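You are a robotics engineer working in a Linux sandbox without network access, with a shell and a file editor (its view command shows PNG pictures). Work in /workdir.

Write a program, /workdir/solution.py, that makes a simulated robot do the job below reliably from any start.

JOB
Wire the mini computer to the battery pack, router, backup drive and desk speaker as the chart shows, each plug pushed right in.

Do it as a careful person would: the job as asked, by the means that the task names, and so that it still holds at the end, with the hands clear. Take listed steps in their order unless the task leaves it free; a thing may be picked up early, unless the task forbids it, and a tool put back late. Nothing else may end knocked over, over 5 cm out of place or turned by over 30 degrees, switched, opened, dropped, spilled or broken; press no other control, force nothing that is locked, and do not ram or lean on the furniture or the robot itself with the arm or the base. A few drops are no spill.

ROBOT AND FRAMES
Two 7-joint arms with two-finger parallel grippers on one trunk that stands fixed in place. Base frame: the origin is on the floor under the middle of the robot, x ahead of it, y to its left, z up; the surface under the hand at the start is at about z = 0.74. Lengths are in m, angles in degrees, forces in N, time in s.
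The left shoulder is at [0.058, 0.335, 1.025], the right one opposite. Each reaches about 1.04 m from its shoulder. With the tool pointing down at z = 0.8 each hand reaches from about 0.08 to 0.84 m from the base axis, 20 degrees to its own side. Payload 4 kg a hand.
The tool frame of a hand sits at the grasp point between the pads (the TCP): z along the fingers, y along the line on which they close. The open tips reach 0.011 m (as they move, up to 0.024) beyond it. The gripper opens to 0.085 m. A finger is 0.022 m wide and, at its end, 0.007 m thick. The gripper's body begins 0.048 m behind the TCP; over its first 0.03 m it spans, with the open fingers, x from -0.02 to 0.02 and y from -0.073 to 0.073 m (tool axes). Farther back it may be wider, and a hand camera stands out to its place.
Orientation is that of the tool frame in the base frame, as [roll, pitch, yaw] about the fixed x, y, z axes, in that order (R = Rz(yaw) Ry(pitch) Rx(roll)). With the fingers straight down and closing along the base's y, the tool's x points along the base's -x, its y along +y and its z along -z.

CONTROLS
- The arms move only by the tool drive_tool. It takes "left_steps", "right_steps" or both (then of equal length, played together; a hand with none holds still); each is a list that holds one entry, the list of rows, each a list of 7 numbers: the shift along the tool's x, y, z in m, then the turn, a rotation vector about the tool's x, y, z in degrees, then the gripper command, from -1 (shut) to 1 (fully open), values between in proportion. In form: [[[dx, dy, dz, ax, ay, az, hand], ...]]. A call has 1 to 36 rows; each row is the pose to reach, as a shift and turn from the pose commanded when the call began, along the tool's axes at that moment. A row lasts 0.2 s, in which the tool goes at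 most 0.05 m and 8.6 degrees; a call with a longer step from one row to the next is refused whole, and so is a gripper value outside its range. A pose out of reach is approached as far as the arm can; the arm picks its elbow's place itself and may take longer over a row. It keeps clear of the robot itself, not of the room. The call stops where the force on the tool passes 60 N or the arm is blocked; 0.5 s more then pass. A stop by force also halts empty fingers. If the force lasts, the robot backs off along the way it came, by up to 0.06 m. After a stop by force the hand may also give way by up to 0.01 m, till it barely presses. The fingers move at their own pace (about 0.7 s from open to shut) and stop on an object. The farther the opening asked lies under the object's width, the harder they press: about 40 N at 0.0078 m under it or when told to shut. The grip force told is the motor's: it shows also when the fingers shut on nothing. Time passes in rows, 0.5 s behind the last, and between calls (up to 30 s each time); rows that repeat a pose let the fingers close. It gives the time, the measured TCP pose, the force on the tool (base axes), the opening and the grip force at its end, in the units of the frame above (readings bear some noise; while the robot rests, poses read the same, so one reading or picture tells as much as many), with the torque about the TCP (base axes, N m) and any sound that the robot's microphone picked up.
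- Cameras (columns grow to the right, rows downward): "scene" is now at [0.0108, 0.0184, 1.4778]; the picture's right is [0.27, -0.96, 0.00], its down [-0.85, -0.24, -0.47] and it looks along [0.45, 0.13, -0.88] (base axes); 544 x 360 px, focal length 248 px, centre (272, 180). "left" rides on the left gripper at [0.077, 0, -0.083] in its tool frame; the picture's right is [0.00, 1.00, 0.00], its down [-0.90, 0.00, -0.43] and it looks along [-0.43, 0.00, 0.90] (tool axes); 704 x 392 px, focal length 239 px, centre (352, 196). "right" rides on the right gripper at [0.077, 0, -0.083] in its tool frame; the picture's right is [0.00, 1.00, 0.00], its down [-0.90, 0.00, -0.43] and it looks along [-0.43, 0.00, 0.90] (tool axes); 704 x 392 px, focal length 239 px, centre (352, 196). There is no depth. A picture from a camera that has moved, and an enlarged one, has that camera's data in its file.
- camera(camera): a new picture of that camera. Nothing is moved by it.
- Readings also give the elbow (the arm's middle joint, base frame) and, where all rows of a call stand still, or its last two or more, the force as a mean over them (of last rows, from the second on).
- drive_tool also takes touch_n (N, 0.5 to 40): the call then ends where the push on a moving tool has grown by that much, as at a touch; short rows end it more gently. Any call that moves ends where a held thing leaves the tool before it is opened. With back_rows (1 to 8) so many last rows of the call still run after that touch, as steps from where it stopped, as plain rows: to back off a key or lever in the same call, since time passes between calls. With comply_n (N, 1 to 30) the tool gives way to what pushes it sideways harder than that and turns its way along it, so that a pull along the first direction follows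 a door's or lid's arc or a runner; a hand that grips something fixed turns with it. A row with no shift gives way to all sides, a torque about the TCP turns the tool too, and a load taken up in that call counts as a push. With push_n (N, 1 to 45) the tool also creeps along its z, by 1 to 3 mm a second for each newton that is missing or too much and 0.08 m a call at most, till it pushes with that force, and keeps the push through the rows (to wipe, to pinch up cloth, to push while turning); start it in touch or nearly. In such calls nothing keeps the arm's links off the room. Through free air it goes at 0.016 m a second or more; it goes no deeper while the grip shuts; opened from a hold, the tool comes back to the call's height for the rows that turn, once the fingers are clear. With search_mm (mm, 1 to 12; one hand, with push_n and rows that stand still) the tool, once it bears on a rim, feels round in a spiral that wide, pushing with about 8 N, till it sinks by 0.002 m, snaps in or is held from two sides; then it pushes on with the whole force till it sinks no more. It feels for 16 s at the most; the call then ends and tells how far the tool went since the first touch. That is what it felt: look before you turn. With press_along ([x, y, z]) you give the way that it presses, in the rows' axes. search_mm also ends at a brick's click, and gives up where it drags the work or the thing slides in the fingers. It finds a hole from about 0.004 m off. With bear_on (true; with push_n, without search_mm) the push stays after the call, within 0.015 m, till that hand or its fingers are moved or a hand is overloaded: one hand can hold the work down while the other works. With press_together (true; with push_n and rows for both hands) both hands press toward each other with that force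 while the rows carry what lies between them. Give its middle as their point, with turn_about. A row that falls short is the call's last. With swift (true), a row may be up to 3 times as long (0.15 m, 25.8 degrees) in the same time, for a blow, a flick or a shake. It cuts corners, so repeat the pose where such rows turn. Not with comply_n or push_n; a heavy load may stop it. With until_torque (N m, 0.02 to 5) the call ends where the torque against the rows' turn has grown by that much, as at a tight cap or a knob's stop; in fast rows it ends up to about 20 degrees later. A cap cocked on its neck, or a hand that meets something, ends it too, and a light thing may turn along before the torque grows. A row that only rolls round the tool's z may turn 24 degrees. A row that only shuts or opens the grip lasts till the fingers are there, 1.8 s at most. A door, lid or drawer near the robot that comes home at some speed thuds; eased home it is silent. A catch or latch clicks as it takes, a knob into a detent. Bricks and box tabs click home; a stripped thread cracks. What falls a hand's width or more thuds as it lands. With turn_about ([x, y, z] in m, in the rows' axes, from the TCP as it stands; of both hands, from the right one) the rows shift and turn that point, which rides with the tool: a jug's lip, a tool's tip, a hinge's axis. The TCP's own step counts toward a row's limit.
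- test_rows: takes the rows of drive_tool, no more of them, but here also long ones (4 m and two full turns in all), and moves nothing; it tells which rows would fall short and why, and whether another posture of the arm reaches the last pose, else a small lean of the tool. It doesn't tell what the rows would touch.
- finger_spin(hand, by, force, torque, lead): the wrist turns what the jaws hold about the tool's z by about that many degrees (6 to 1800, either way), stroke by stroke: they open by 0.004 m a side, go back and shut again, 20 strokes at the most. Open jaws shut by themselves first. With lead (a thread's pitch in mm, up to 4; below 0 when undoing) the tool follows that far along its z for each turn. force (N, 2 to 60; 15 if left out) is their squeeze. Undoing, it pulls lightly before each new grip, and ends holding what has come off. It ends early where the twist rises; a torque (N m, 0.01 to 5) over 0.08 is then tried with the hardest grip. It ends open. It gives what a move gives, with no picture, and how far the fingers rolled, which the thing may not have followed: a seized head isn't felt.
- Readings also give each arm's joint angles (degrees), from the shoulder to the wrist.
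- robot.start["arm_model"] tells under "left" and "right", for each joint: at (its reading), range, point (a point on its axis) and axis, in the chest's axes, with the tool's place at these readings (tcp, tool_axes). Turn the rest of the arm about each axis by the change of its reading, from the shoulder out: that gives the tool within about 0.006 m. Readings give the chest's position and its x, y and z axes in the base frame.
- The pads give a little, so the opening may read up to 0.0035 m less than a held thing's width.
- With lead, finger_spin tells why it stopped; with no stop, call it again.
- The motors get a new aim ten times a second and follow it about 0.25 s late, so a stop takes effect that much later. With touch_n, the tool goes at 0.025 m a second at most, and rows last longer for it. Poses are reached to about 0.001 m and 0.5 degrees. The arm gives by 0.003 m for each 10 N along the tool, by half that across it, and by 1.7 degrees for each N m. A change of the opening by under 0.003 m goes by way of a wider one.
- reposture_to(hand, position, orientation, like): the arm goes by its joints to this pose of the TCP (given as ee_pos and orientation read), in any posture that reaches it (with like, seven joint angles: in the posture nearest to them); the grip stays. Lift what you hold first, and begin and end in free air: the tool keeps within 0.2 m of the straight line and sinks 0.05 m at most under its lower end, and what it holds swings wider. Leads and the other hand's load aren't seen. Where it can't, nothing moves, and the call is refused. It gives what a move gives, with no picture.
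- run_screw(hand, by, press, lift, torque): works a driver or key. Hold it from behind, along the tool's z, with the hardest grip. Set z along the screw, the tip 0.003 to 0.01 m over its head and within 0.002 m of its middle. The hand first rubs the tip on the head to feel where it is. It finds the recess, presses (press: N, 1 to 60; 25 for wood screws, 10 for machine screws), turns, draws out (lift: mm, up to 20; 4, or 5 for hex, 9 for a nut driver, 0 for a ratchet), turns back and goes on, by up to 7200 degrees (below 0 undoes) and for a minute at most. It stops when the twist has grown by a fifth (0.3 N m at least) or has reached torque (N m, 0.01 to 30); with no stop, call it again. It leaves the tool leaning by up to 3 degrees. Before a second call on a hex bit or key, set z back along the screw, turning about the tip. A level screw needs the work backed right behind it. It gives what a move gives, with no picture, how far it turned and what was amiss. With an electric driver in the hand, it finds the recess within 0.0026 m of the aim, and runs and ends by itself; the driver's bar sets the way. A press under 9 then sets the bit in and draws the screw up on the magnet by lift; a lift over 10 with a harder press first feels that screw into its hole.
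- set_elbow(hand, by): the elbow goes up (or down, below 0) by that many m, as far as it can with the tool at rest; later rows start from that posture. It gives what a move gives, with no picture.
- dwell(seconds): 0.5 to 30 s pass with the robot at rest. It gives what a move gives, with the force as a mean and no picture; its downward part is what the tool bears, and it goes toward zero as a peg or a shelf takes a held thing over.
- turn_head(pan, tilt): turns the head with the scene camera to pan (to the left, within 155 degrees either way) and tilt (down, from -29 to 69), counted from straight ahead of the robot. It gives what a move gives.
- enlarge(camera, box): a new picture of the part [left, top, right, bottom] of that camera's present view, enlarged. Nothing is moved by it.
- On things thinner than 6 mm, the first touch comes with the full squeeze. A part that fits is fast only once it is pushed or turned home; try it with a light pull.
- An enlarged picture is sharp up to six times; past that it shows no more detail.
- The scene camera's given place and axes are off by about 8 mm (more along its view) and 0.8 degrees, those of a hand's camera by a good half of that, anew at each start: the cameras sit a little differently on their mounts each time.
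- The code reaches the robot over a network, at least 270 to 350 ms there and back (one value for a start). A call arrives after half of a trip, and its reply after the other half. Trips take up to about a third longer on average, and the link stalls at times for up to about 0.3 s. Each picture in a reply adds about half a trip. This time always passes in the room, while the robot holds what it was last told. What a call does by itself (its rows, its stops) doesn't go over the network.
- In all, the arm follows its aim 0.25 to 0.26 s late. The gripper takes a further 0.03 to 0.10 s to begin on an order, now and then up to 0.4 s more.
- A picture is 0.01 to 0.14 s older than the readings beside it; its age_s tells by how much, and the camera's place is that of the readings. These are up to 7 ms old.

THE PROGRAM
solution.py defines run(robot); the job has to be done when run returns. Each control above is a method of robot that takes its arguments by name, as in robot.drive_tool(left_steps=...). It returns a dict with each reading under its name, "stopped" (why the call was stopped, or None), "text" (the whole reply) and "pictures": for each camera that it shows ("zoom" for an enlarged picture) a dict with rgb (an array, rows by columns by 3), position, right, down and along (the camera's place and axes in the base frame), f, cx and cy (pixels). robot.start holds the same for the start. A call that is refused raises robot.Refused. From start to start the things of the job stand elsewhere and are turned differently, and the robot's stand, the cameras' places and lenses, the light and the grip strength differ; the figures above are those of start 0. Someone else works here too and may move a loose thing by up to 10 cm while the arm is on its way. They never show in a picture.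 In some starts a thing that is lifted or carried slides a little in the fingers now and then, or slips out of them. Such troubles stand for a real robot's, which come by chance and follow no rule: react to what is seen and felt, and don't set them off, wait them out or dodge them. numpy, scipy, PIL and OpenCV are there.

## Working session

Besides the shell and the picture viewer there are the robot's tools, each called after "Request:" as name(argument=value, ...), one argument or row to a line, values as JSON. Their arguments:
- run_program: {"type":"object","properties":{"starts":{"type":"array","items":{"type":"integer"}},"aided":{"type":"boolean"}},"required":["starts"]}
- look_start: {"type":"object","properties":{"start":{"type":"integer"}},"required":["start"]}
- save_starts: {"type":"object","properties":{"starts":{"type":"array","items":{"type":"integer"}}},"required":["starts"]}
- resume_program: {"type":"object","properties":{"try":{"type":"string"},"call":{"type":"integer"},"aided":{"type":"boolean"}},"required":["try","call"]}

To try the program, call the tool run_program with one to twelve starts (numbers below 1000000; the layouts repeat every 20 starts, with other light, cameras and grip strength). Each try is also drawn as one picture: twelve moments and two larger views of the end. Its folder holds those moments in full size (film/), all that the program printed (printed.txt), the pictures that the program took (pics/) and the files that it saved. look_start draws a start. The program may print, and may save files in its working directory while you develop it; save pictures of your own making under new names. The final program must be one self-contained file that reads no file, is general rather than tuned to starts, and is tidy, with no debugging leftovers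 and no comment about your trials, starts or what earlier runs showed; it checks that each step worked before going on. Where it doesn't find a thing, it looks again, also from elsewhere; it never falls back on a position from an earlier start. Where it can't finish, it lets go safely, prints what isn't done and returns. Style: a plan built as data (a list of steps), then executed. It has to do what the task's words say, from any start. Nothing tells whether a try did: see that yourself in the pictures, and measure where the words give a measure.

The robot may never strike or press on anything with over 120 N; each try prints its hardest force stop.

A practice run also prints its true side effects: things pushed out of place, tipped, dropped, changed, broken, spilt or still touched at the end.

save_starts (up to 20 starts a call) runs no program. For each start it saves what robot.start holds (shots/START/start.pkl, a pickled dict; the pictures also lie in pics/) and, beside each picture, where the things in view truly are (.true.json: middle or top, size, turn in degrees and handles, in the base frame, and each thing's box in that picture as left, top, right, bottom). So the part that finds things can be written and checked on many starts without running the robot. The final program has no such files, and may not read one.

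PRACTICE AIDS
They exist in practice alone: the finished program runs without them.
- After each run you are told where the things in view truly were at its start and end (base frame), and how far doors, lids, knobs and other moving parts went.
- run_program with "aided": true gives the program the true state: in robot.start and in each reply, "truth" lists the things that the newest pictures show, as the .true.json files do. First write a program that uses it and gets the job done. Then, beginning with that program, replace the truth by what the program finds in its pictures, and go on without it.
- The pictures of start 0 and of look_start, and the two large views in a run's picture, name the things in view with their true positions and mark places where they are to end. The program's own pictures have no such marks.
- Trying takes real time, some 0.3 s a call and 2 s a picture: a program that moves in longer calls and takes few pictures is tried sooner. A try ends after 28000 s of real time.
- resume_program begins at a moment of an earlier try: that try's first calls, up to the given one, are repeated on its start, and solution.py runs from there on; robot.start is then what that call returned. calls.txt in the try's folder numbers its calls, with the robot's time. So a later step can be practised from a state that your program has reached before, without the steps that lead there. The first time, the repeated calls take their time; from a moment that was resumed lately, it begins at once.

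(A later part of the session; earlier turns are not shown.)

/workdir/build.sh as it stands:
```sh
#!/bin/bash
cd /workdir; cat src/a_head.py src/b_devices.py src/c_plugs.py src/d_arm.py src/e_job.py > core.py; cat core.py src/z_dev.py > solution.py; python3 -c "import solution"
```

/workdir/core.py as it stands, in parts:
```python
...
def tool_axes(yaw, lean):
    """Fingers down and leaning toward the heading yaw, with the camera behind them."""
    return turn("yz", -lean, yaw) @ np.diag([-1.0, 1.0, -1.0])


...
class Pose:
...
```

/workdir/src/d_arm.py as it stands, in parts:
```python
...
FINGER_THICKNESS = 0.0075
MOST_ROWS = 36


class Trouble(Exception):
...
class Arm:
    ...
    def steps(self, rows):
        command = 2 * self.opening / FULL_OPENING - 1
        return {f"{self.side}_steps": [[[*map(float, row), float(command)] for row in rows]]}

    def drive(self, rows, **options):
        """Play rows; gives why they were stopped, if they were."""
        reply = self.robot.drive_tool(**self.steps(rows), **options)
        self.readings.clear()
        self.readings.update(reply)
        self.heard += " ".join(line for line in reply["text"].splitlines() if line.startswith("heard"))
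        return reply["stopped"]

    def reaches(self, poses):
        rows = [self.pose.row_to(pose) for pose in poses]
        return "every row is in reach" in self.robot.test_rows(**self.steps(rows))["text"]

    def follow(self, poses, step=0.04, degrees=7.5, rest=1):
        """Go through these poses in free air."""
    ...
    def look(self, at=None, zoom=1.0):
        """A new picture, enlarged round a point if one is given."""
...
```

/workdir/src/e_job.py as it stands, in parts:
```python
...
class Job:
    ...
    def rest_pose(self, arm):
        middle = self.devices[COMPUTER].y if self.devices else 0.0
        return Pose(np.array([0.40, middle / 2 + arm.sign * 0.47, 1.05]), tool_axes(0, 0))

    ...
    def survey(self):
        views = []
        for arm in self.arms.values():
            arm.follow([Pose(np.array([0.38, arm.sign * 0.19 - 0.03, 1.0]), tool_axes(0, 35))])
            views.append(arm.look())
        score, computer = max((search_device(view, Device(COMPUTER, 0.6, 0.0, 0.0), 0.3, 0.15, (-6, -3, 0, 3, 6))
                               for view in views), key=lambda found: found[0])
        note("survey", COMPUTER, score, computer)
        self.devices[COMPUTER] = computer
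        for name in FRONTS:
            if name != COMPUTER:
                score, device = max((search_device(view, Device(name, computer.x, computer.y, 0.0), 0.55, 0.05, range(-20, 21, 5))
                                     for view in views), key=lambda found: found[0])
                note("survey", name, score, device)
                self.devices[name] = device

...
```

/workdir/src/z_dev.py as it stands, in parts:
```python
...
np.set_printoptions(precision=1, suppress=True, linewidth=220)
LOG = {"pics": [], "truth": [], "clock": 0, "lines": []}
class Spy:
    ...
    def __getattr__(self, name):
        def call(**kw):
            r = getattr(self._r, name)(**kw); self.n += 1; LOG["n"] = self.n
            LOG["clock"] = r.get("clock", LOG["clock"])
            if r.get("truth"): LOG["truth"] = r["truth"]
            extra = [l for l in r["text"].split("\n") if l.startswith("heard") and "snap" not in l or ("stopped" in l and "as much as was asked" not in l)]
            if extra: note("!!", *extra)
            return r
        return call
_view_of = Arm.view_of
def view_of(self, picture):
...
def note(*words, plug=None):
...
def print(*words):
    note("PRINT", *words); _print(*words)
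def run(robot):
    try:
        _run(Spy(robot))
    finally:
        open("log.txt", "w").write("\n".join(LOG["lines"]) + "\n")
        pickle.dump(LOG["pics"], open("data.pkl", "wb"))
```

```bash
cd /workdir; ls runs/007_start1 runs/007_start3; cat runs/007_start1/calls.txt | cut -c1-400; cat runs/007_start1/log.txt; cat runs/007_start1/printed.txt | tail -20; cat runs/007_start3/calls.txt | cut -c1-300; cat runs/007_start3/log.txt
```

```text
runs/007_start1:
calls.txt
data.pkl
film
film.png
log.txt
pics
printed.txt
solution.py

runs/007_start3:
calls.txt
data.pkl
film
film.png
log.txt
pics
printed.txt
solution.py
1 2.3 s drive_tool
2 2.6 s camera
3 5.5 s drive_tool
4 5.8 s camera
5 26.9 s drive_tool
6 30.0 s drive_tool
7 30.3 s enlarge
8 32.6 s drive_tool
[4 6s p1] survey mini computer 0.784 (582.0 -32.0 0.0)
[4 6s p1] survey battery pack 0.884 (577.0 312.0 0.0)
[4 6s p1] survey router 0.737 (575.2 160.1 5.0)
[4 6s p1] survey backup drive 0.749 (570.3 -218.9 10.0)
[4 6s p1] survey desk speaker 0.821 (569.0 -354.4 5.0)
Traceback (most recent call last):
  File "solution.py", line 1035, in run
    _run(Spy(robot))
    ~~~~^^^^^^^^^^^^
  File "solution.py", line 982, in run
    getattr(job, step)(*arguments)
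    ~~~~~~~~~~~~~~~~~~^^^^^^^^^^^^
  File "solution.py", line 819, in calibrate
    self.go(arm, Pose(computer.point(0.0) - back * ahead(yaw) + up * UP, tool_axes(yaw, lean)), FULL_OPENING)
    ~~~~~~~^^^^^^^^^^^^^^^^^^^^^^^^^^^^^^^^^^^^^^^^^^^^^^^^^^^^^^^^^^^^^^^^^^^^^^^^^^^^^^^^^^^^^^^^^^^^^^^^^^
  File "solution.py", line 787, in go
    arm.follow(way)
    ~~~~~~~~~~^^^^^
  File "solution.py", line 684, in follow
    raise Trouble(f"the {self.side} arm fell short of its aim")
<run_path>.Trouble: the right arm fell short of its aim
1 2.3 s drive_tool
2 2.8 s camera
3 5.6 s drive_tool
4 6.0 s camera
5 26.5 s drive_tool
6 28.7 s drive_tool
7 29.0 s enlarge
8 31.7 s drive_tool
9 32.0 s enlarge
10 34.6 s drive_tool
11 35.0 s enlarge
12 37.3 s drive_tool
13 37.7 s enlarge
14 42.9 s drive_tool
15 46.7 s drive_tool
[4 6s p1] survey mini computer 0.758 (512.6 -108.7 3.0)
[4 6s p1] survey battery pack 0.894 (505.9 219.9 5.0)
[4 6s p1] survey router 0.711 (512.1 80.0 5.0)
[4 6s p1] survey backup drive 0.765 (525.0 -285.6 -10.0)
[4 6s p1] survey desk speaker 0.855 (521.8 -409.1 5.0)
[13 37s p5] calibrated right 15 0.0561 [-0.7  4.  -8.  -6.  -4.7 -0.1] (515.8 -114.2 2.1)
```

```bash
cd /workdir; python3 -c "
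import pickle, numpy as np
s=pickle.load(open('shots/1/start.pkl','rb'))
for k,v in s.items():
    if k not in ('pictures','text'): print(k, v)
print(s['text'][:3000])
"
```

```text
stopped None
clock 0.0
left_ee_pos [0.4323, 0.1566, 1.1115]
left_orientation [180.0, 0.0, -180.0]
left_force [0.6, -1.1, -0.4]
left_ft_torque [0.04, 0.01, -0.02]
left_gripper_width 0.0853
left_finger_force 0.1
left_joint angles [8.4, 14.7, -22.3, 78.5, 5.5, 87.8, 149.7]
left_elbow [0.1624, 0.32, 1.4317]
right_ee_pos [0.4928, -0.2297, 1.018]
right_orientation [-180.0, 0.1, 180.0]
right_force [0.2, 0.7, 0.2]
right_ft_torque [-0.02, 0.01, -0.02]
right_gripper_width 0.0852
right_finger_force 0.1
right_joint angles [-25.1, 32.8, -63.3, 85.9, 29.5, 79.4, 140.1]
right_elbow [0.2595, -0.433, 1.3829]
chest position [0.0, -0.0001, 1.0248]
chest axes [[1.0, 0.0004, 0.0], [-0.0004, 1.0, 0.0], [0.0, 0.0, 1.0]]
head pan, tilt [-2.3, 58.5]
arm_model {'left': {'at': [8.44, 14.75, -22.29, 78.5, 5.54, 87.83, 149.71], 'range': [[-175.0, 175.0], [-126.0, 126.0], [-175.0, 175.0], [2.0, 145.0], [-175.0, 175.0], [-117.0, 117.0], [-175.0, 175.0]], 'point': [[0.06, 0.33, -0.1284], [0.0608, 0.3353, 0.0], [0.1147, 0.3338, 0.2035], [0.1645, 0.3204, 0.4075], [0.3412, 0.2099, 0.4002], [0.4325, 0.1564, 0.3962], [0.4324, 0.1563, 0.2288]], 'axis': [[0.0, 0.0, -1.0], [0.1467, 0.9892, 0.0], [0.2518, -0.0373, 0.9671], [0.4985, 0.8615, -0.0965], [0.8631, -0.5037, -0.0379], [0.504, 0.8637, -0.0001], [-0.0001, -0.0001, -1.0]], 'slides': [False, False, False, False, False, False, False], 'tcp': [0.4324, 0.1563, 0.0867], 'tool_axes': [[-1.0, -0.0003, 0.0001], [-0.0003, 1.0, -0.0001], [-0.0001, -0.0001, -1.0]]}, 'right': {'at': [-25.14, 32.78, -63.28, 85.86, 29.51, 79.44, 140.14], 'range': [[-175.0, 175.0], [-126.0, 126.0], [-175.0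, 175.0], [2.0, 145.0], [-175.0, 175.0], [-117.0, 117.0], [-175.0, 175.0]], 'point': [[0.06, -0.33, -0.1284], [0.0577, -0.3349, 0.0], [0.1581, -0.389, 0.1769], [0.2581, -0.4328, 0.3568], [0.4124, -0.2969, 0.322], [0.4923, -0.2301, 0.3027], [0.4924, -0.2299, 0.1352]], 'axis': [[0.0, 0.0, 1.0], [0.4248, 0.9053, 0.0], [-0.4901, 0.23, -0.8408], [-0.4888, 0.7261, 0.4836], [-0.7552, -0.6297, 0.1821], [-0.6405, 0.7679, -0.0008], [-0.0014, -0.0001, 1.0]], 'slides': [False, False, False, False, False, False, False], 'tcp': [0.4926, -0.2299, -0.0068], 'tool_axes': [[-1.0, 0.0005, -0.0014], [0.0005, 1.0, 0.0001], [0.0014, 0.0001, -1.0]]}}
clock: 0.0
left_ee_pos: [0.4323, 0.1566, 1.1115]
left_orientation: [180.0, 0.0, -180.0]
left_force: [0.6, -1.1, -0.4]
left_ft_torque: [0.04, 0.01, -0.02]
left_gripper_width: 0.0853
left_finger_force: 0.1
left_joint angles: [8.4, 14.7, -22.3, 78.5, 5.5, 87.8, 149.7]
left_elbow: [0.1624, 0.32, 1.4317]
right_ee_pos: [0.4928, -0.2297, 1.018]
right_orientation: [-180.0, 0.1, 180.0]
right_force: [0.2, 0.7, 0.2]
right_ft_torque: [-0.02, 0.01, -0.02]
right_gripper_width: 0.0852
right_finger_force: 0.1
right_joint angles: [-25.1, 32.8, -63.3, 85.9, 29.5, 79.4, 140.1]
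right_elbow: [0.2595, -0.433, 1.3829]
chest position: [0.0, -0.0001, 1.0248]
chest axes: [[1.0, 0.0004, 0.0], [-0.0004, 1.0, 0.0], [0.0, 0.0, 1.0]]
head pan, tilt: [-2.3, 58.5]
```

View /workdir/runs/007_start1/film.png

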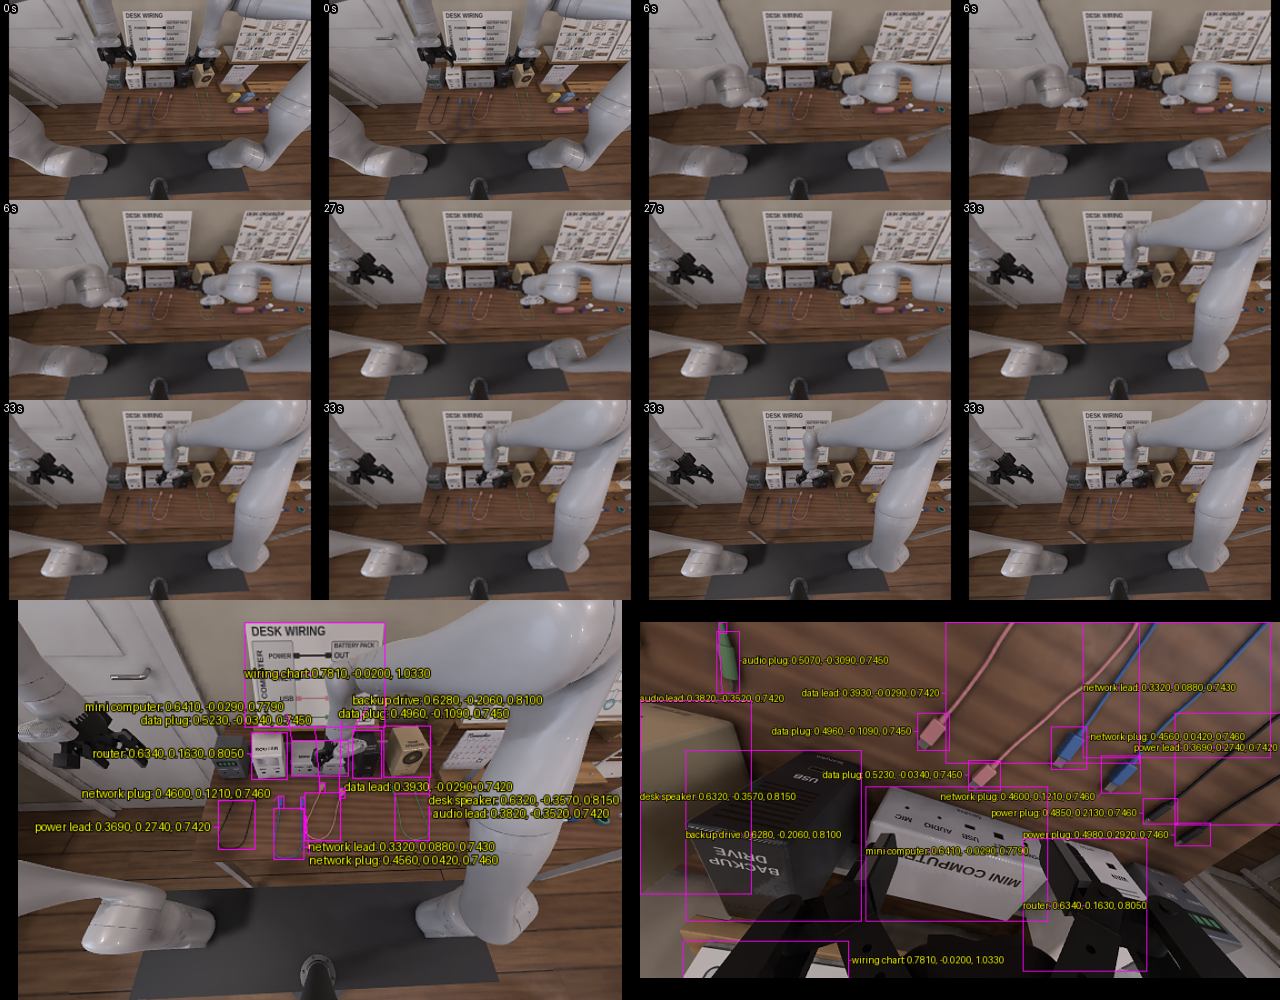

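```bash
cd /workdir; python3 - <<'E'
s=open('src/z_dev.py').read()
s=s.replace('''            if extra: note("!!", *extra)
''','''            if extra: note("!!", *extra)
            LOG["text"] = r["text"]
            LOG["calls"].append(dict(n=self.n, name=name, kw=kw, reply={k: v for k, v in r.items() if k not in ("pictures", "truth")}))
''').replace('"lines": []}','"lines": [], "calls": []}').replace('''        pickle.dump(LOG["pics"], open("data.pkl", "wb"))''','''        pickle.dump(LOG["pics"], open("data.pkl", "wb"))
        pickle.dump(LOG["calls"], open("calls.pkl", "wb"))''')
open('src/z_dev.py','w').write(s)
E
./build.sh
```

```text
(no output)
```

Request:
run_program(
  starts=[1,3],
  aided=true,
)

```text
start 1: the program crashed; ended at 27 s after 8 calls; force stops 0; side effects: none; picture: runs/008_start1/film.png
truly, at the start (base frame, m): power lead middle [0.369, 0.274, 0.742]; power plug middle [0.498, 0.292, 0.746], turned -100.0 degrees; power plug middle [0.485, 0.213, 0.746], turned -100.0 degrees; network lead middle [0.332, 0.088, 0.743]; network plug middle [0.46, 0.121, 0.746], turned -93.0 degrees; network plug middle [0.456, 0.042, 0.746], turned -93.0 degrees; data lead middle [0.393, -0.029, 0.742]; data plug middle [0.523, -0.034, 0.745], turned -110.0 degrees; data plug middle [0.496, -0.109, 0.745], turned -110.0 degrees; audio lead middle [0.382, -0.352, 0.742]; audio plug middle [0.507, -0.309, 0.745], turned -89.0 degrees; audio plug middle [0.509, -0.389, 0.745], turned -89.0 degrees; backup drive middle [0.628, -0.206, 0.81], turned -86.0 degrees; desk speaker middle [0.632, -0.357, 0.815], turned -83.0 degrees; mini computer middle [0.641, -0.029, 0.779], turned -90.0 degrees; wiring chart middle [0.781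, -0.02, 1.033], turned -90.0 degrees
truly, at the end (base frame, m): power lead middle [0.369, 0.274, 0.742]; power plug middle [0.498, 0.292, 0.746], turned -100.0 degrees; power plug middle [0.485, 0.213, 0.746], turned -100.0 degrees; network lead middle [0.332, 0.088, 0.743]; network plug middle [0.46, 0.121, 0.746], turned -93.0 degrees; network plug middle [0.456, 0.042, 0.746], turned -93.0 degrees; data lead middle [0.393, -0.029, 0.742]; data plug middle [0.523, -0.034, 0.745], turned -110.0 degrees; data plug middle [0.496, -0.109, 0.745], turned -110.0 degrees; audio lead middle [0.382, -0.352, 0.742]; audio plug middle [0.507, -0.309, 0.745], turned -89.0 degrees; mini computer middle [0.641, -0.029, 0.779], turned -90.0 degrees; backup drive middle [0.628, -0.206, 0.81], turned -86.0 degrees; wiring chart middle [0.781, -0.02, 1.033], turned -90.0 degrees; router middle [0.634, 0.163, 0.805], turned -87.0 degrees; desk speaker middle [0.632, -0.357, 0.815], turned -83.0 degrees
Traceback (most recent call last):
  File "solution.py", line 1037, in run
    _run(Spy(robot))
    ~~~~^^^^^^^^^^^^
  File "solution.py", line 982, in run
    getattr(job, step)(*arguments)
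    ~~~~~~~~~~~~~~~~~~^^^^^^^^^^^^
  File "solution.py", line 819, in calibrate
    self.go(arm, Pose(computer.point(0.0) - back * ahead(yaw) + up * UP, tool_axes(yaw, lean)), FULL_OPENING)
    ~~~~~~~^^^^^^^^^^^^^^^^^^^^^^^^^^^^^^^^^^^^^^^^^^^^^^^^^^^^^^^^^^^^^^^^^^^^^^^^^^^^^^^^^^^^^^^^^^^^^^^^^^
  File "solution.py", line 787, in go
    arm.follow(way)
    ~~~~~~~~~~^^^^^
  File "solution.py", line 684, in follow
    raise Trouble(f"the {self.side} arm fell short of its aim")
<run_path>.Trouble: the right arm fell short of its aim

start 3: the program crashed; ended at 40 s after 15 calls; force stops 0; side effects: none; picture: runs/008_start3/film.png
truly, at the start (base frame, m): power lead middle [0.294, 0.109, 0.742]; power plug middle [0.413, 0.161, 0.746], turned -84.0 degrees; power plug middle [0.421, 0.081, 0.746], turned -84.0 degrees; network lead middle [0.336, -0.095, 0.743]; network plug middle [0.454, -0.036, 0.746], turned -81.0 degrees; network plug middle [0.466, -0.115, 0.746], turned -81.0 degrees; data lead middle [0.294, -0.218, 0.742]; data plug middle [0.418, -0.179, 0.745], turned -91.0 degrees; data plug middle [0.417, -0.259, 0.745], turned -91.0 degrees; audio lead middle [0.322, -0.463, 0.742]; audio plug middle [0.441, -0.405, 0.745], turned -82.0 degrees; audio plug middle [0.453, -0.485, 0.745], turned -82.0 degrees; desk speaker middle [0.59, -0.419, 0.815], turned -88.0 degrees; backup drive middle [0.586, -0.301, 0.81], turned -102.0 degrees; router middle [0.577, 0.078, 0.805], turned -89.0 degrees; desk calendar middle [0.537, -0.695, 0.85], turned -90.0 degrees
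truly, at the end (base frame, m): power lead middle [0.294, 0.109, 0.742]; power plug middle [0.413, 0.161, 0.746], turned -84.0 degrees; power plug middle [0.421, 0.081, 0.746], turned -84.0 degrees; network lead middle [0.336, -0.095, 0.743]; network plug middle [0.454, -0.036, 0.746], turned -81.0 degrees; network plug middle [0.466, -0.115, 0.746], turned -81.0 degrees; data lead middle [0.294, -0.218, 0.742]; data plug middle [0.418, -0.179, 0.745], turned -91.0 degrees; data plug middle [0.417, -0.259, 0.745], turned -91.0 degrees; audio lead middle [0.322, -0.463, 0.742]; audio plug middle [0.441, -0.405, 0.745], turned -82.0 degrees; audio plug middle [0.453, -0.485, 0.745], turned -82.0 degrees; router middle [0.577, 0.078, 0.805], turned -89.0 degrees; mini computer middle [0.577, -0.112, 0.779], turned -88.0 degrees; battery pack middle [0.571, 0.221, 0.797], turned -85.0 degrees; note pack middle [0.392, -0.65, 0.785], turned -90.0 degrees
Traceback (most recent call last):
  File "solution.py", line 1037, in run
    _run(Spy(robot))
    ~~~~^^^^^^^^^^^^
  File "solution.py", line 982, in run
    getattr(job, step)(*arguments)
    ~~~~~~~~~~~~~~~~~~^^^^^^^^^^^^
  File "solution.py", line 819, in calibrate
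    self.go(arm, Pose(computer.point(0.0) - back * ahead(yaw) + up * UP, tool_axes(yaw, lean)), FULL_OPENING)
    ~~~~~~~^^^^^^^^^^^^^^^^^^^^^^^^^^^^^^^^^^^^^^^^^^^^^^^^^^^^^^^^^^^^^^^^^^^^^^^^^^^^^^^^^^^^^^^^^^^^^^^^^^
  File "solution.py", line 787, in go
    arm.follow(way)
    ~~~~~~~~~~^^^^^
  File "solution.py", line 684, in follow
    raise Trouble(f"the {self.side} arm fell short of its aim")
<run_path>.Trouble: the left arm fell short of its aim
```

```bash
cd /workdir; python3 -c "
import pickle
for r in ('008_start1','008_start3'):
    C=pickle.load(open(f'runs/{r}/calls.pkl','rb'))
    for c in C:
        if c['name']=='drive_tool':
            side=list(c['kw'])[0].split('_')[0]
            R=c['reply']; print(c['n'],side,len(c['kw'][side+'_steps'][0]),R[side+'_ee_pos'],R[side+'_orientation'],R[side+'_joint angles'],R[side+'_elbow'])
    print(C[-1]['reply']['text'])
"
```

```text
1 left 6 [0.3794, 0.1581, 1.0009] [180.0, 35.0, -180.0] [6.1, -3.6, -40.9, 129.9, 41.8, 35.3, 101.5] [0.0291, 0.3411, 1.4446]
3 right 6 [0.3791, -0.2202, 1.0006] [180.0, 35.1, 179.7] [-95.4, 12.4, -136.7, 135.3, 54.7, 38.0, 99.9] [0.0379, -0.412, 1.4344]
5 left 8 [0.4005, 0.4542, 1.0489] [-179.7, 0.2, -179.9] [96.7, -27.5, 90.9, 98.9, 27.6, 81.4, 169.9] [0.0954, 0.5167, 1.4006]
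6 right 8 [0.521, -0.0302, 0.949] [-180.0, 0.0, -179.7] [-132.3, -40.1, -147.0, 71.4, -21.3, 74.6, 164.9] [0.2286, -0.1168, 1.3459]
8 right 6 [0.5036, -0.0668, 0.9066] [179.8, 7.4, -158.4] [-148.8, -30.5, -175.7, 92.9, -2.1, 49.2, 175.3] [0.2345, -0.2057, 1.387]
clock: 26.8
left_ee_pos: [0.4002, 0.454, 1.049]
left_orientation: [180.0, 0.2, -179.9]
left_force: [0.0, -0.2, -0.2]
left_ft_torque: [-0.03, -0.02, -0.04]
left_gripper_width: 0.0853
left_finger_force: 0.0
left_joint angles: [96.7, -27.3, 90.8, 99.0, 27.7, 81.4, 169.8]
left_elbow: [0.0971, 0.5161, 1.404]
right_ee_pos: [0.5036, -0.0668, 0.9066]
right_orientation: [179.8, 7.4, -158.4]
right_force: [-0.1, 0.7, 0.1]
right_ft_torque: [-0.05, 0.03, 0.03]
right_gripper_width: 0.0852
right_finger_force: 0.0
right_joint angles: [-148.8, -30.5, -175.7, 92.9, -2.1, 49.2, 175.3]
right_elbow: [0.2345, -0.2057, 1.387]
right hand out of reach, approached as far as the arm can: row 4 (row 4: joint 3, 7 at its end (1 is at the shoulder); short by 0.007 m and 3.0 degrees)
right joints allow a turn about the tool's z of: [360.0, 0.0]
chest position: [0.0, -0.0001, 1.0248]
chest axes: [[1.0, 0.0, 0.0], [0.0, 1.0, 0.0], [0.0, 0.0, 1.0]]
head pan, tilt: [-2.3, 58.5]
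1 left 6 [0.3797, 0.1615, 1.0016] [-179.8, 35.1, 180.0] [30.1, -4.0, -17.9, 130.8, 43.6, 36.2, 99.7] [0.0367, 0.3521, 1.4447]
3 right 7 [0.3797, -0.2206, 0.9993] [-180.0, 35.0, 179.8] [102.6, 56.8, 138.1, 137.6, -62.1, 69.3, -124.5] [-0.0018, 0.019, 1.2508]
5 left 7 [0.3987, 0.4139, 1.0493] [-179.9, 0.1, -179.8] [99.3, -19.3, 96.0, 101.0, 19.6, 77.5, 172.6] [0.0962, 0.457, 1.4222]
6 right 6 [0.4524, -0.1103, 0.9503] [-179.8, -0.1, -176.8] [75.1, 58.4, 98.9, 95.5, -57.4, 94.6, -152.5] [0.1656, 0.0179, 1.2404]
8 right 6 [0.4284, -0.1644, 0.8897] [-180.0, 10.3, -146.8] [77.3, 52.6, 95.1, 119.9, -64.9, 73.2, -104.2] [0.1478, -0.0016, 1.2781]
10 right 6 [0.4382, -0.1126, 0.8653] [179.7, 27.9, -177.5] [94.9, 67.1, 100.6, 130.2, -85.3, 62.0, -135.5] [0.0418, 0.0587, 1.1839]
12 right 5 [0.4175, -0.0799, 0.889] [-179.8, 10.1, 163.0] [89.5, 66.8, 102.1, 109.8, -65.1, 82.6, -173.6] [0.0729, 0.0591, 1.1881]
14 right 14 [0.3993, -0.5225, 1.0518] [179.9, -0.3, -179.6] [26.6, 30.5, 89.3, 93.7, -30.4, 86.7, -114.9] [0.2594, -0.2422, 1.385]
15 left 15 [0.441, 0.0343, 0.9758] [180.0, 0.0, -178.4] [175.4, -52.8, 93.7, 86.3, 52.6, 89.3, 98.3] [0.3921, 0.3456, 1.2835]
clock: 39.5
left_ee_pos: [0.441, 0.0343, 0.9758]
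left_orientation: [180.0, 0.0, -178.4]
left_force: [0.2, 0.1, -0.3]
left_ft_torque: [0.01, 0.0, -0.01]
left_gripper_width: 0.0853
left_finger_force: 0.0
left_joint angles: [175.4, -52.8, 93.7, 86.3, 52.6, 89.3, 98.3]
left_elbow: [0.3921, 0.3456, 1.2835]
left hand out of reach, approached as far as the arm can: row 11 (row 11: joint 1 at its end (1 is at the shoulder); short by 0.035 m and 0.0 degrees)
right_ee_pos: [0.3993, -0.5225, 1.0512]
right_orientation: [-179.9, -0.2, -179.7]
right_force: [-0.2, 0.5, -0.6]
right_ft_torque: [0.0, 0.02, 0.02]
right_gripper_width: 0.0852
right_finger_force: 0.0
right_joint angles: [26.9, 30.6, 89.6, 93.9, -30.4, 86.4, -115.0]
right_elbow: [0.2597, -0.2405, 1.3854]
left joints allow a turn about the tool's z of: [80.0, -270.0]
chest position: [0.0001, 0.0002, 1.0247]
chest axes: [[1.0, 0.0, 0.0], [0.0, 1.0, 0.0], [0.0, 0.0, 1.0]]
head pan, tilt: [-14.8, 61.7]
```

```bash
cd /workdir; cat > kin.py <<'E'
import pickle, numpy as np
from scipy.spatial.transform import Rotation as Ro
from scipy.optimize import least_squares
from core import *
M=pickle.load(open('shots/1/start.pkl','rb'))['arm_model']; CH=np.array([0,0,1.0248])
def fk(side,q):
    m=M[side]; R=np.eye(3); t=np.zeros(3); pts=[]
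    for a,p,d in zip(np.array(m['axis']),np.array(m['point']),np.array(q)-m['at']):
        pts.append(R@p+t+CH)
        Rj=Ro.from_rotvec(a/np.linalg.norm(a)*d,degrees=True).as_matrix()
        t=R@(p-Rj@p)+t; R=R@Rj
    return R@m['tcp']+t+CH, R@np.array(m['tool_axes']).T, pts
def ik(side,pose,q0,w=None):
    rng=np.array(M[side]['range'])
    q0=np.array(q0,float)
    def f(q):
        p,R,_=fk(side,q)
        return np.concatenate([(p-pose.position)*1000, Ro.from_matrix(R@pose.axes.T).as_rotvec(degrees=True)*5, (q-q0)*(0.002 if w is None else w)])
    r=least_squares(f,np.clip(q0,rng[:,0]+1,rng[:,1]-1),bounds=(rng[:,0],rng[:,1]))
    return r.x, np.linalg.norm(r.fun[:6])
if __name__=='__main__':
    np.set_printoptions(precision=2,suppress=True,linewidth=200)
    for k in range(20):
        s=pickle.load(open(f'shots/{k}/start.pkl','rb'))
        print(k,s['left_ee_pos'],np.round(s['left_joint angles']),s['right_ee_pos'],np.round(s['right_joint angles']), s['chest position'], np.round(fk('left',s['left_joint angles'])[0]-s['left_ee_pos'],3))
    like=[-45,35,-80,90,35,85,130]
    for name,pose in dict(ready=Pose(np.array([.42,.22,1.0]),tool_axes(0,0)),survey=Pose(np.array([.38,.17,1.0]),tool_axes(0,35)),park=Pose(np.array([.36,.47,1.05]),tool_axes(50,0)),
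                      g1=Pose(np.array([.45,.33,.76]),tool_axes(-37,16)),g2=Pose(np.array([.45,.33,.76]),tool_axes(37,16)),g3=Pose(np.array([.55,.4,.8]),tool_axes(-19,16)),g4=Pose(np.array([.5,-.1,.8]),tool_axes(0,16))).items():
        q,e=ik('left',pose,like); print(name,q.round(),round(e,2),fk('left',q)[2][3])
E
python3 kin.py
```

```text
0 [0.4204, 0.1866, 1.079] [-23.  20. -63.  87.  18.  84. 140.] [0.4075, -0.2131, 1.1163] [-35.  20. -74.  84.  19.  90. 141.] [-0.0001, 0.0001, 1.0247] [-0.  0. -0.]
1 [0.4323, 0.1566, 1.1115] [  8.  15. -22.  78.   6.  88. 150.] [0.4928, -0.2297, 1.018] [-25.  33. -63.  86.  30.  79. 140.] [0.0, -0.0001, 1.0248] [ 0. -0.  0.]
2 [0.4627, 0.285, 1.0985] [-28.  18. -49.  81.  14.  86. 160.] [0.4458, -0.1127, 1.0425] [  8.  22. -32.  83.  12.  78. 140.] [0.0, 0.0, 1.0249] [ 0. -0.  0.]
3 [0.4557, 0.0613, 1.1195] [ 26.  24. -13.  64.   5.  93. 142.] [0.4762, -0.4083, 1.0339] [  39.   33.   82.   91.  -33.   85. -135.] [0.0001, 0.0002, 1.0247] [ 0.  0. -0.]
4 [0.4538, 0.0735, 1.1023] [ 22.  23. -17.  68.   7.  90. 142.] [0.4503, -0.304, 1.0497] [-47.  33. -83.  91.  33.  85. 142.] [-0.0, 0.0001, 1.025] [ 0. -0. -0.]
5 [0.5036, 0.2043, 1.0174] [-16.  31. -52.  83.  25.  78. 142.] [0.4334, -0.1537, 1.1176] [ -2.  17. -38.  77.  11.  90. 145.] [0.0, -0.0001, 1.0249] [-0. -0.  0.]
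6 [0.4536, 0.0757, 1.0374] [ 21.  24. -19.  79.   8.  78. 141.] [0.4454, -0.3116, 1.0934] [-49.  30. -85.  85.  30.  92. 146.] [0.0001, -0.0001, 1.0247] [ 0. -0.  0.]
7 [0.4532, 0.0783, 1.0415] [ 20.  24. -20.  79.   8.  79. 141.] [0.4547, -0.403, 1.0585] [  38.   21.   70.   91.  -20.   82. -147.] [0.0002, -0.0001, 1.0248] [-0. -0.  0.]
8 [0.5071, 0.1958, 1.0122] [-19.  36. -62.  82.  32.  81. 136.] [0.5033, -0.2835, 1.05] [-36.  39. -79.  81.  38.  90. 140.] [0.0, -0.0001, 1.0247] [ 0. -0. -0.]
9 [0.5176, 0.1652, 1.0128] [ -4.  31. -40.  78.  20.  78. 144.] [0.4872, -0.241, 1.057] [-28.  31. -66.  82.  28.  85. 142.] [-0.0001, 0.0001, 1.0249] [ 0.  0. -0.]
10 [0.5124, 0.1812, 1.0217] [ -6.  29. -39.  79.  18.  78. 146.] [0.4165, -0.1951, 1.0725] [-18.  16. -50.  90.  12.  81. 147.] [0.0001, 0.0001, 1.0251] [-0.  0. -0.]
11 [0.4983, 0.2166, 1.0404] [ -8.  24. -34.  82.  14.  79. 153.] [0.4958, -0.223, 1.0147] [-24.  34. -64.  85.  31.  80. 139.] [-0.0, 0.0001, 1.0247] [0. 0. 0.]
12 [0.452, 0.0854, 1.0788] [ 19.  22. -20.  74.   8.  85. 142.] [0.4527, -0.3009, 1.0923] [-45.  30. -82.  84.  30.  91. 146.] [0.0, -0.0001, 1.0249] [-0.  0. -0.]
13 [0.4128, 0.2028, 1.1085] [-33.  26. -82.  84.  26.  92. 133.] [0.4727, -0.2685, 1.0857] [-37.  34. -81.  81.  34.  93. 139.] [-0.0001, -0.0, 1.0246] [-0.  0. -0.]
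14 [0.5071, 0.196, 1.0101] [-13.  31. -49.  83.  24.  77. 143.] [0.4623, -0.2856, 1.0683] [-42.  33. -81.  86.  33.  89. 141.] [0.0001, -0.0, 1.0248] [-0. -0.  0.]
15 [0.494, 0.2265, 1.0226] [-13.  25. -39.  85.  16.  76. 152.] [0.5145, -0.1743, 1.0408] [ -8.  31. -47.  76.  22.  83. 143.] [-0.0, 0.0001, 1.0249] [0. 0. 0.]
16 [0.4635, 0.284, 1.0544] [134. -41.  85.  91.  41.  93. 132.] [0.4462, -0.1107, 1.0522] [  6.  22. -35.  82.  13.  80. 139.] [-0.0, -0.0001, 1.0249] [-0. -0.  0.]
17 [0.4472, 0.107, 1.1057] [ 13.  20. -25.  73.   8.  89. 143.] [0.4552, -0.2969, 1.0477] [-44.  32. -80.  90.  32.  84. 143.] [-0.0001, 0.0, 1.0247] [-0. -0. -0.]
18 [0.4439, 0.1195, 1.0504] [  6.  21. -32.  83.  11.  79. 141.] [0.4687, -0.2751, 1.0238] [-38.  33. -74.  91.  32.  81. 141.] [-0.0001, 0.0, 1.0247] [-0. -0.  0.]
19 [0.4853, 0.2453, 1.0395] [-31.  34. -73.  85.  33.  84. 138.] [0.4251, -0.1751, 1.0755] [ -8.  16. -40.  87.  10.  81. 147.] [0.0001, -0.0001, 1.0247] [ 0. -0. -0.]
ready [-35.  35. -82. 100.  35.  77. 126.] 0.0 [0.24 0.47 1.37]
survey [ -45.   17. -106.  131.   63.   53.   81.] 0.0 [0.13 0.42 1.43]
park [-89.  28. -93. 100.  28.  82. 121.] 0.0 [0.05 0.52 1.4 ]
g1 [-54.  69. -75. 128.  92.  53. 142.] 0.0 [0.28 0.65 1.18]
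g2 [-35.  65. -70. 128.  94.  69.  51.] 0.0 [0.36 0.55 1.21]
g3 [-54.  62. -70. 109.  76.  50. 149.] 0.0 [0.27 0.63 1.23]
g4 [ 23.  64. -58.  80.  73.  67.  85.] 0.0 [0.41 0.19 1.22]
```

```bash
cd /workdir; python3 - <<'E'
s=open('src/d_arm.py').read()
s=s.replace('''MOST_ROWS = 36
''','''MOST_ROWS = 36
EASY_POSTURE = [-35.0, 30.0, -80.0, 95.0, 35.0, 80.0, 125.0]    # elbow up and out, no joint near its end
''')
s=s.replace('''    def drive(self, rows, **options):
        """Play rows; gives why they were stopped, if they were."""
        reply = self.robot.drive_tool(**self.steps(rows), **options)
        self.readings.clear()
''','''    def drive(self, rows, **options):
        """Play rows; gives why they were stopped, if they were."""
        return self.take_in(self.robot.drive_tool(**self.steps(rows), **options))

    def reposture(self, pose):
        """Go by the joints to a pose high above the desk, ending in an easy posture."""
        orientation = Rotation.from_matrix(pose.axes).as_euler("xyz", degrees=True)
        self.take_in(self.robot.reposture_to(hand=self.side, position=pose.position.tolist(),
                                             orientation=orientation.tolist(), like=EASY_POSTURE))

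    def take_in(self, reply):
        self.readings.clear()
''')
open('src/d_arm.py','w').write(s)
s=open('src/e_job.py').read()
s=s.replace('''Pose(np.array([0.40, middle / 2 + arm.sign * 0.47, 1.05]), tool_axes(0, 0))''','''Pose(np.array([0.45, middle / 2 + arm.sign * 0.5, 1.06]), tool_axes(arm.sign * 45, 0))''')
s=s.replace('''            arm.follow([Pose(np.array([0.38, arm.sign * 0.19 - 0.03, 1.0]), tool_axes(0, 35))])
            views.append(arm.look())
''','''            arm.reposture(Pose(np.array([0.38, arm.sign * 0.19 - 0.03, 1.0]), tool_axes(0, 35)))
            views.append(arm.look())
            arm.reposture(self.rest_pose(arm))
''')
open('src/e_job.py','w').write(s)
E
./build.sh
```

```text
(no output)
```

Request:
run_program(
  starts=[1,3],
  aided=true,
)

```text
start 1: the program ran to its end; ended at 455 s after 277 calls; force stops 0; side effects: none; picture: runs/009_start1/film.png
truly, at the start (base frame, m): power lead middle [0.369, 0.274, 0.742]; power plug middle [0.498, 0.292, 0.746], turned -100.0 degrees; power plug middle [0.485, 0.213, 0.746], turned -100.0 degrees; network lead middle [0.332, 0.088, 0.743]; network plug middle [0.46, 0.121, 0.746], turned -93.0 degrees; network plug middle [0.456, 0.042, 0.746], turned -93.0 degrees; data lead middle [0.393, -0.029, 0.742]; data plug middle [0.523, -0.034, 0.745], turned -110.0 degrees; data plug middle [0.496, -0.109, 0.745], turned -110.0 degrees; audio lead middle [0.382, -0.352, 0.742]; audio plug middle [0.507, -0.309, 0.745], turned -89.0 degrees; audio plug middle [0.509, -0.389, 0.745], turned -89.0 degrees; backup drive middle [0.628, -0.206, 0.81], turned -86.0 degrees; desk speaker middle [0.632, -0.357, 0.815], turned -83.0 degrees; mini computer middle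 [0.641, -0.029, 0.779], turned -90.0 degrees; wiring chart middle [0.781, -0.02, 1.033], turned -90.0 degrees
truly, at the end (base frame, m): power lead middle [0.453, 0.166, 0.762]; power plug middle [0.562, 0.285, 0.78], turned -90.0 degrees; power plug middle [0.567, 0.051, 0.78], turned -91.0 degrees; network lead middle [0.449, 0.082, 0.759]; network plug middle [0.572, 0.131, 0.78], turned -86.0 degrees; network plug middle [0.569, 0.01, 0.78], turned -90.0 degrees; data lead middle [0.444, -0.117, 0.759]; data plug middle [0.567, -0.03, 0.78], turned -89.0 degrees; data plug middle [0.554, -0.211, 0.78], turned -87.0 degrees; audio lead middle [0.464, -0.22, 0.763]; audio plug middle [0.568, -0.07, 0.78], turned -89.0 degrees; audio plug middle [0.56, -0.366, 0.78], turned -83.0 degrees; desk calendar middle [0.587, -0.595, 0.85], turned -90.0 degrees; note pack middle [0.442, -0.55, 0.785], turned -90.0 degrees; basket divider middle [0.527, -0.595, 0.788], turned 0.0 degrees; tab pack middle [0.442, -0.65, 0.785], turned -90.0 degrees
seated 8

start 3: the program ran to its end; ended at 448 s after 262 calls; force stops 0; side effects: none; picture: runs/009_start3/film.png
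truly, at the start (base frame, m): power lead middle [0.294, 0.109, 0.742]; power plug middle [0.413, 0.161, 0.746], turned -84.0 degrees; power plug middle [0.421, 0.081, 0.746], turned -84.0 degrees; network lead middle [0.336, -0.095, 0.743]; network plug middle [0.454, -0.036, 0.746], turned -81.0 degrees; network plug middle [0.466, -0.115, 0.746], turned -81.0 degrees; data lead middle [0.294, -0.218, 0.742]; data plug middle [0.418, -0.179, 0.745], turned -91.0 degrees; data plug middle [0.417, -0.259, 0.745], turned -91.0 degrees; audio lead middle [0.322, -0.463, 0.742]; audio plug middle [0.441, -0.405, 0.745], turned -82.0 degrees; audio plug middle [0.453, -0.485, 0.745], turned -82.0 degrees; desk speaker middle [0.59, -0.419, 0.815], turned -88.0 degrees; backup drive middle [0.586, -0.301, 0.81], turned -102.0 degrees; router middle [0.577, 0.078, 0.805], turned -89.0 degrees; desk calendar middle [0.537, -0.695, 0.85], turned -90.0 degrees
truly, at the end (base frame, m): power lead middle [0.407, 0.086, 0.767]; power plug middle [0.498, 0.189, 0.78], turned -85.0 degrees; power plug middle [0.5, -0.033, 0.78], turned -89.0 degrees; network lead middle [0.383, -0.016, 0.76]; network plug middle [0.507, 0.049, 0.781], turned -89.0 degrees; network plug middle [0.504, -0.073, 0.78], turned -89.0 degrees; data lead middle [0.39, -0.198, 0.758]; data plug middle [0.504, -0.113, 0.779], turned -88.0 degrees; data plug middle [0.512, -0.286, 0.78], turned -102.0 degrees; audio lead middle [0.405, -0.292, 0.761]; audio plug middle [0.507, -0.153, 0.78], turned -88.0 degrees; audio plug middle [0.518, -0.421, 0.78], turned -88.0 degrees; desk calendar middle [0.537, -0.695, 0.85], turned -90.0 degrees; note pack middle [0.392, -0.65, 0.785], turned -90.0 degrees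; basket divider middle [0.477, -0.695, 0.788], turned 0.0 degrees; desk speaker middle [0.59, -0.419, 0.815], turned -88.0 degrees
seated 8
```

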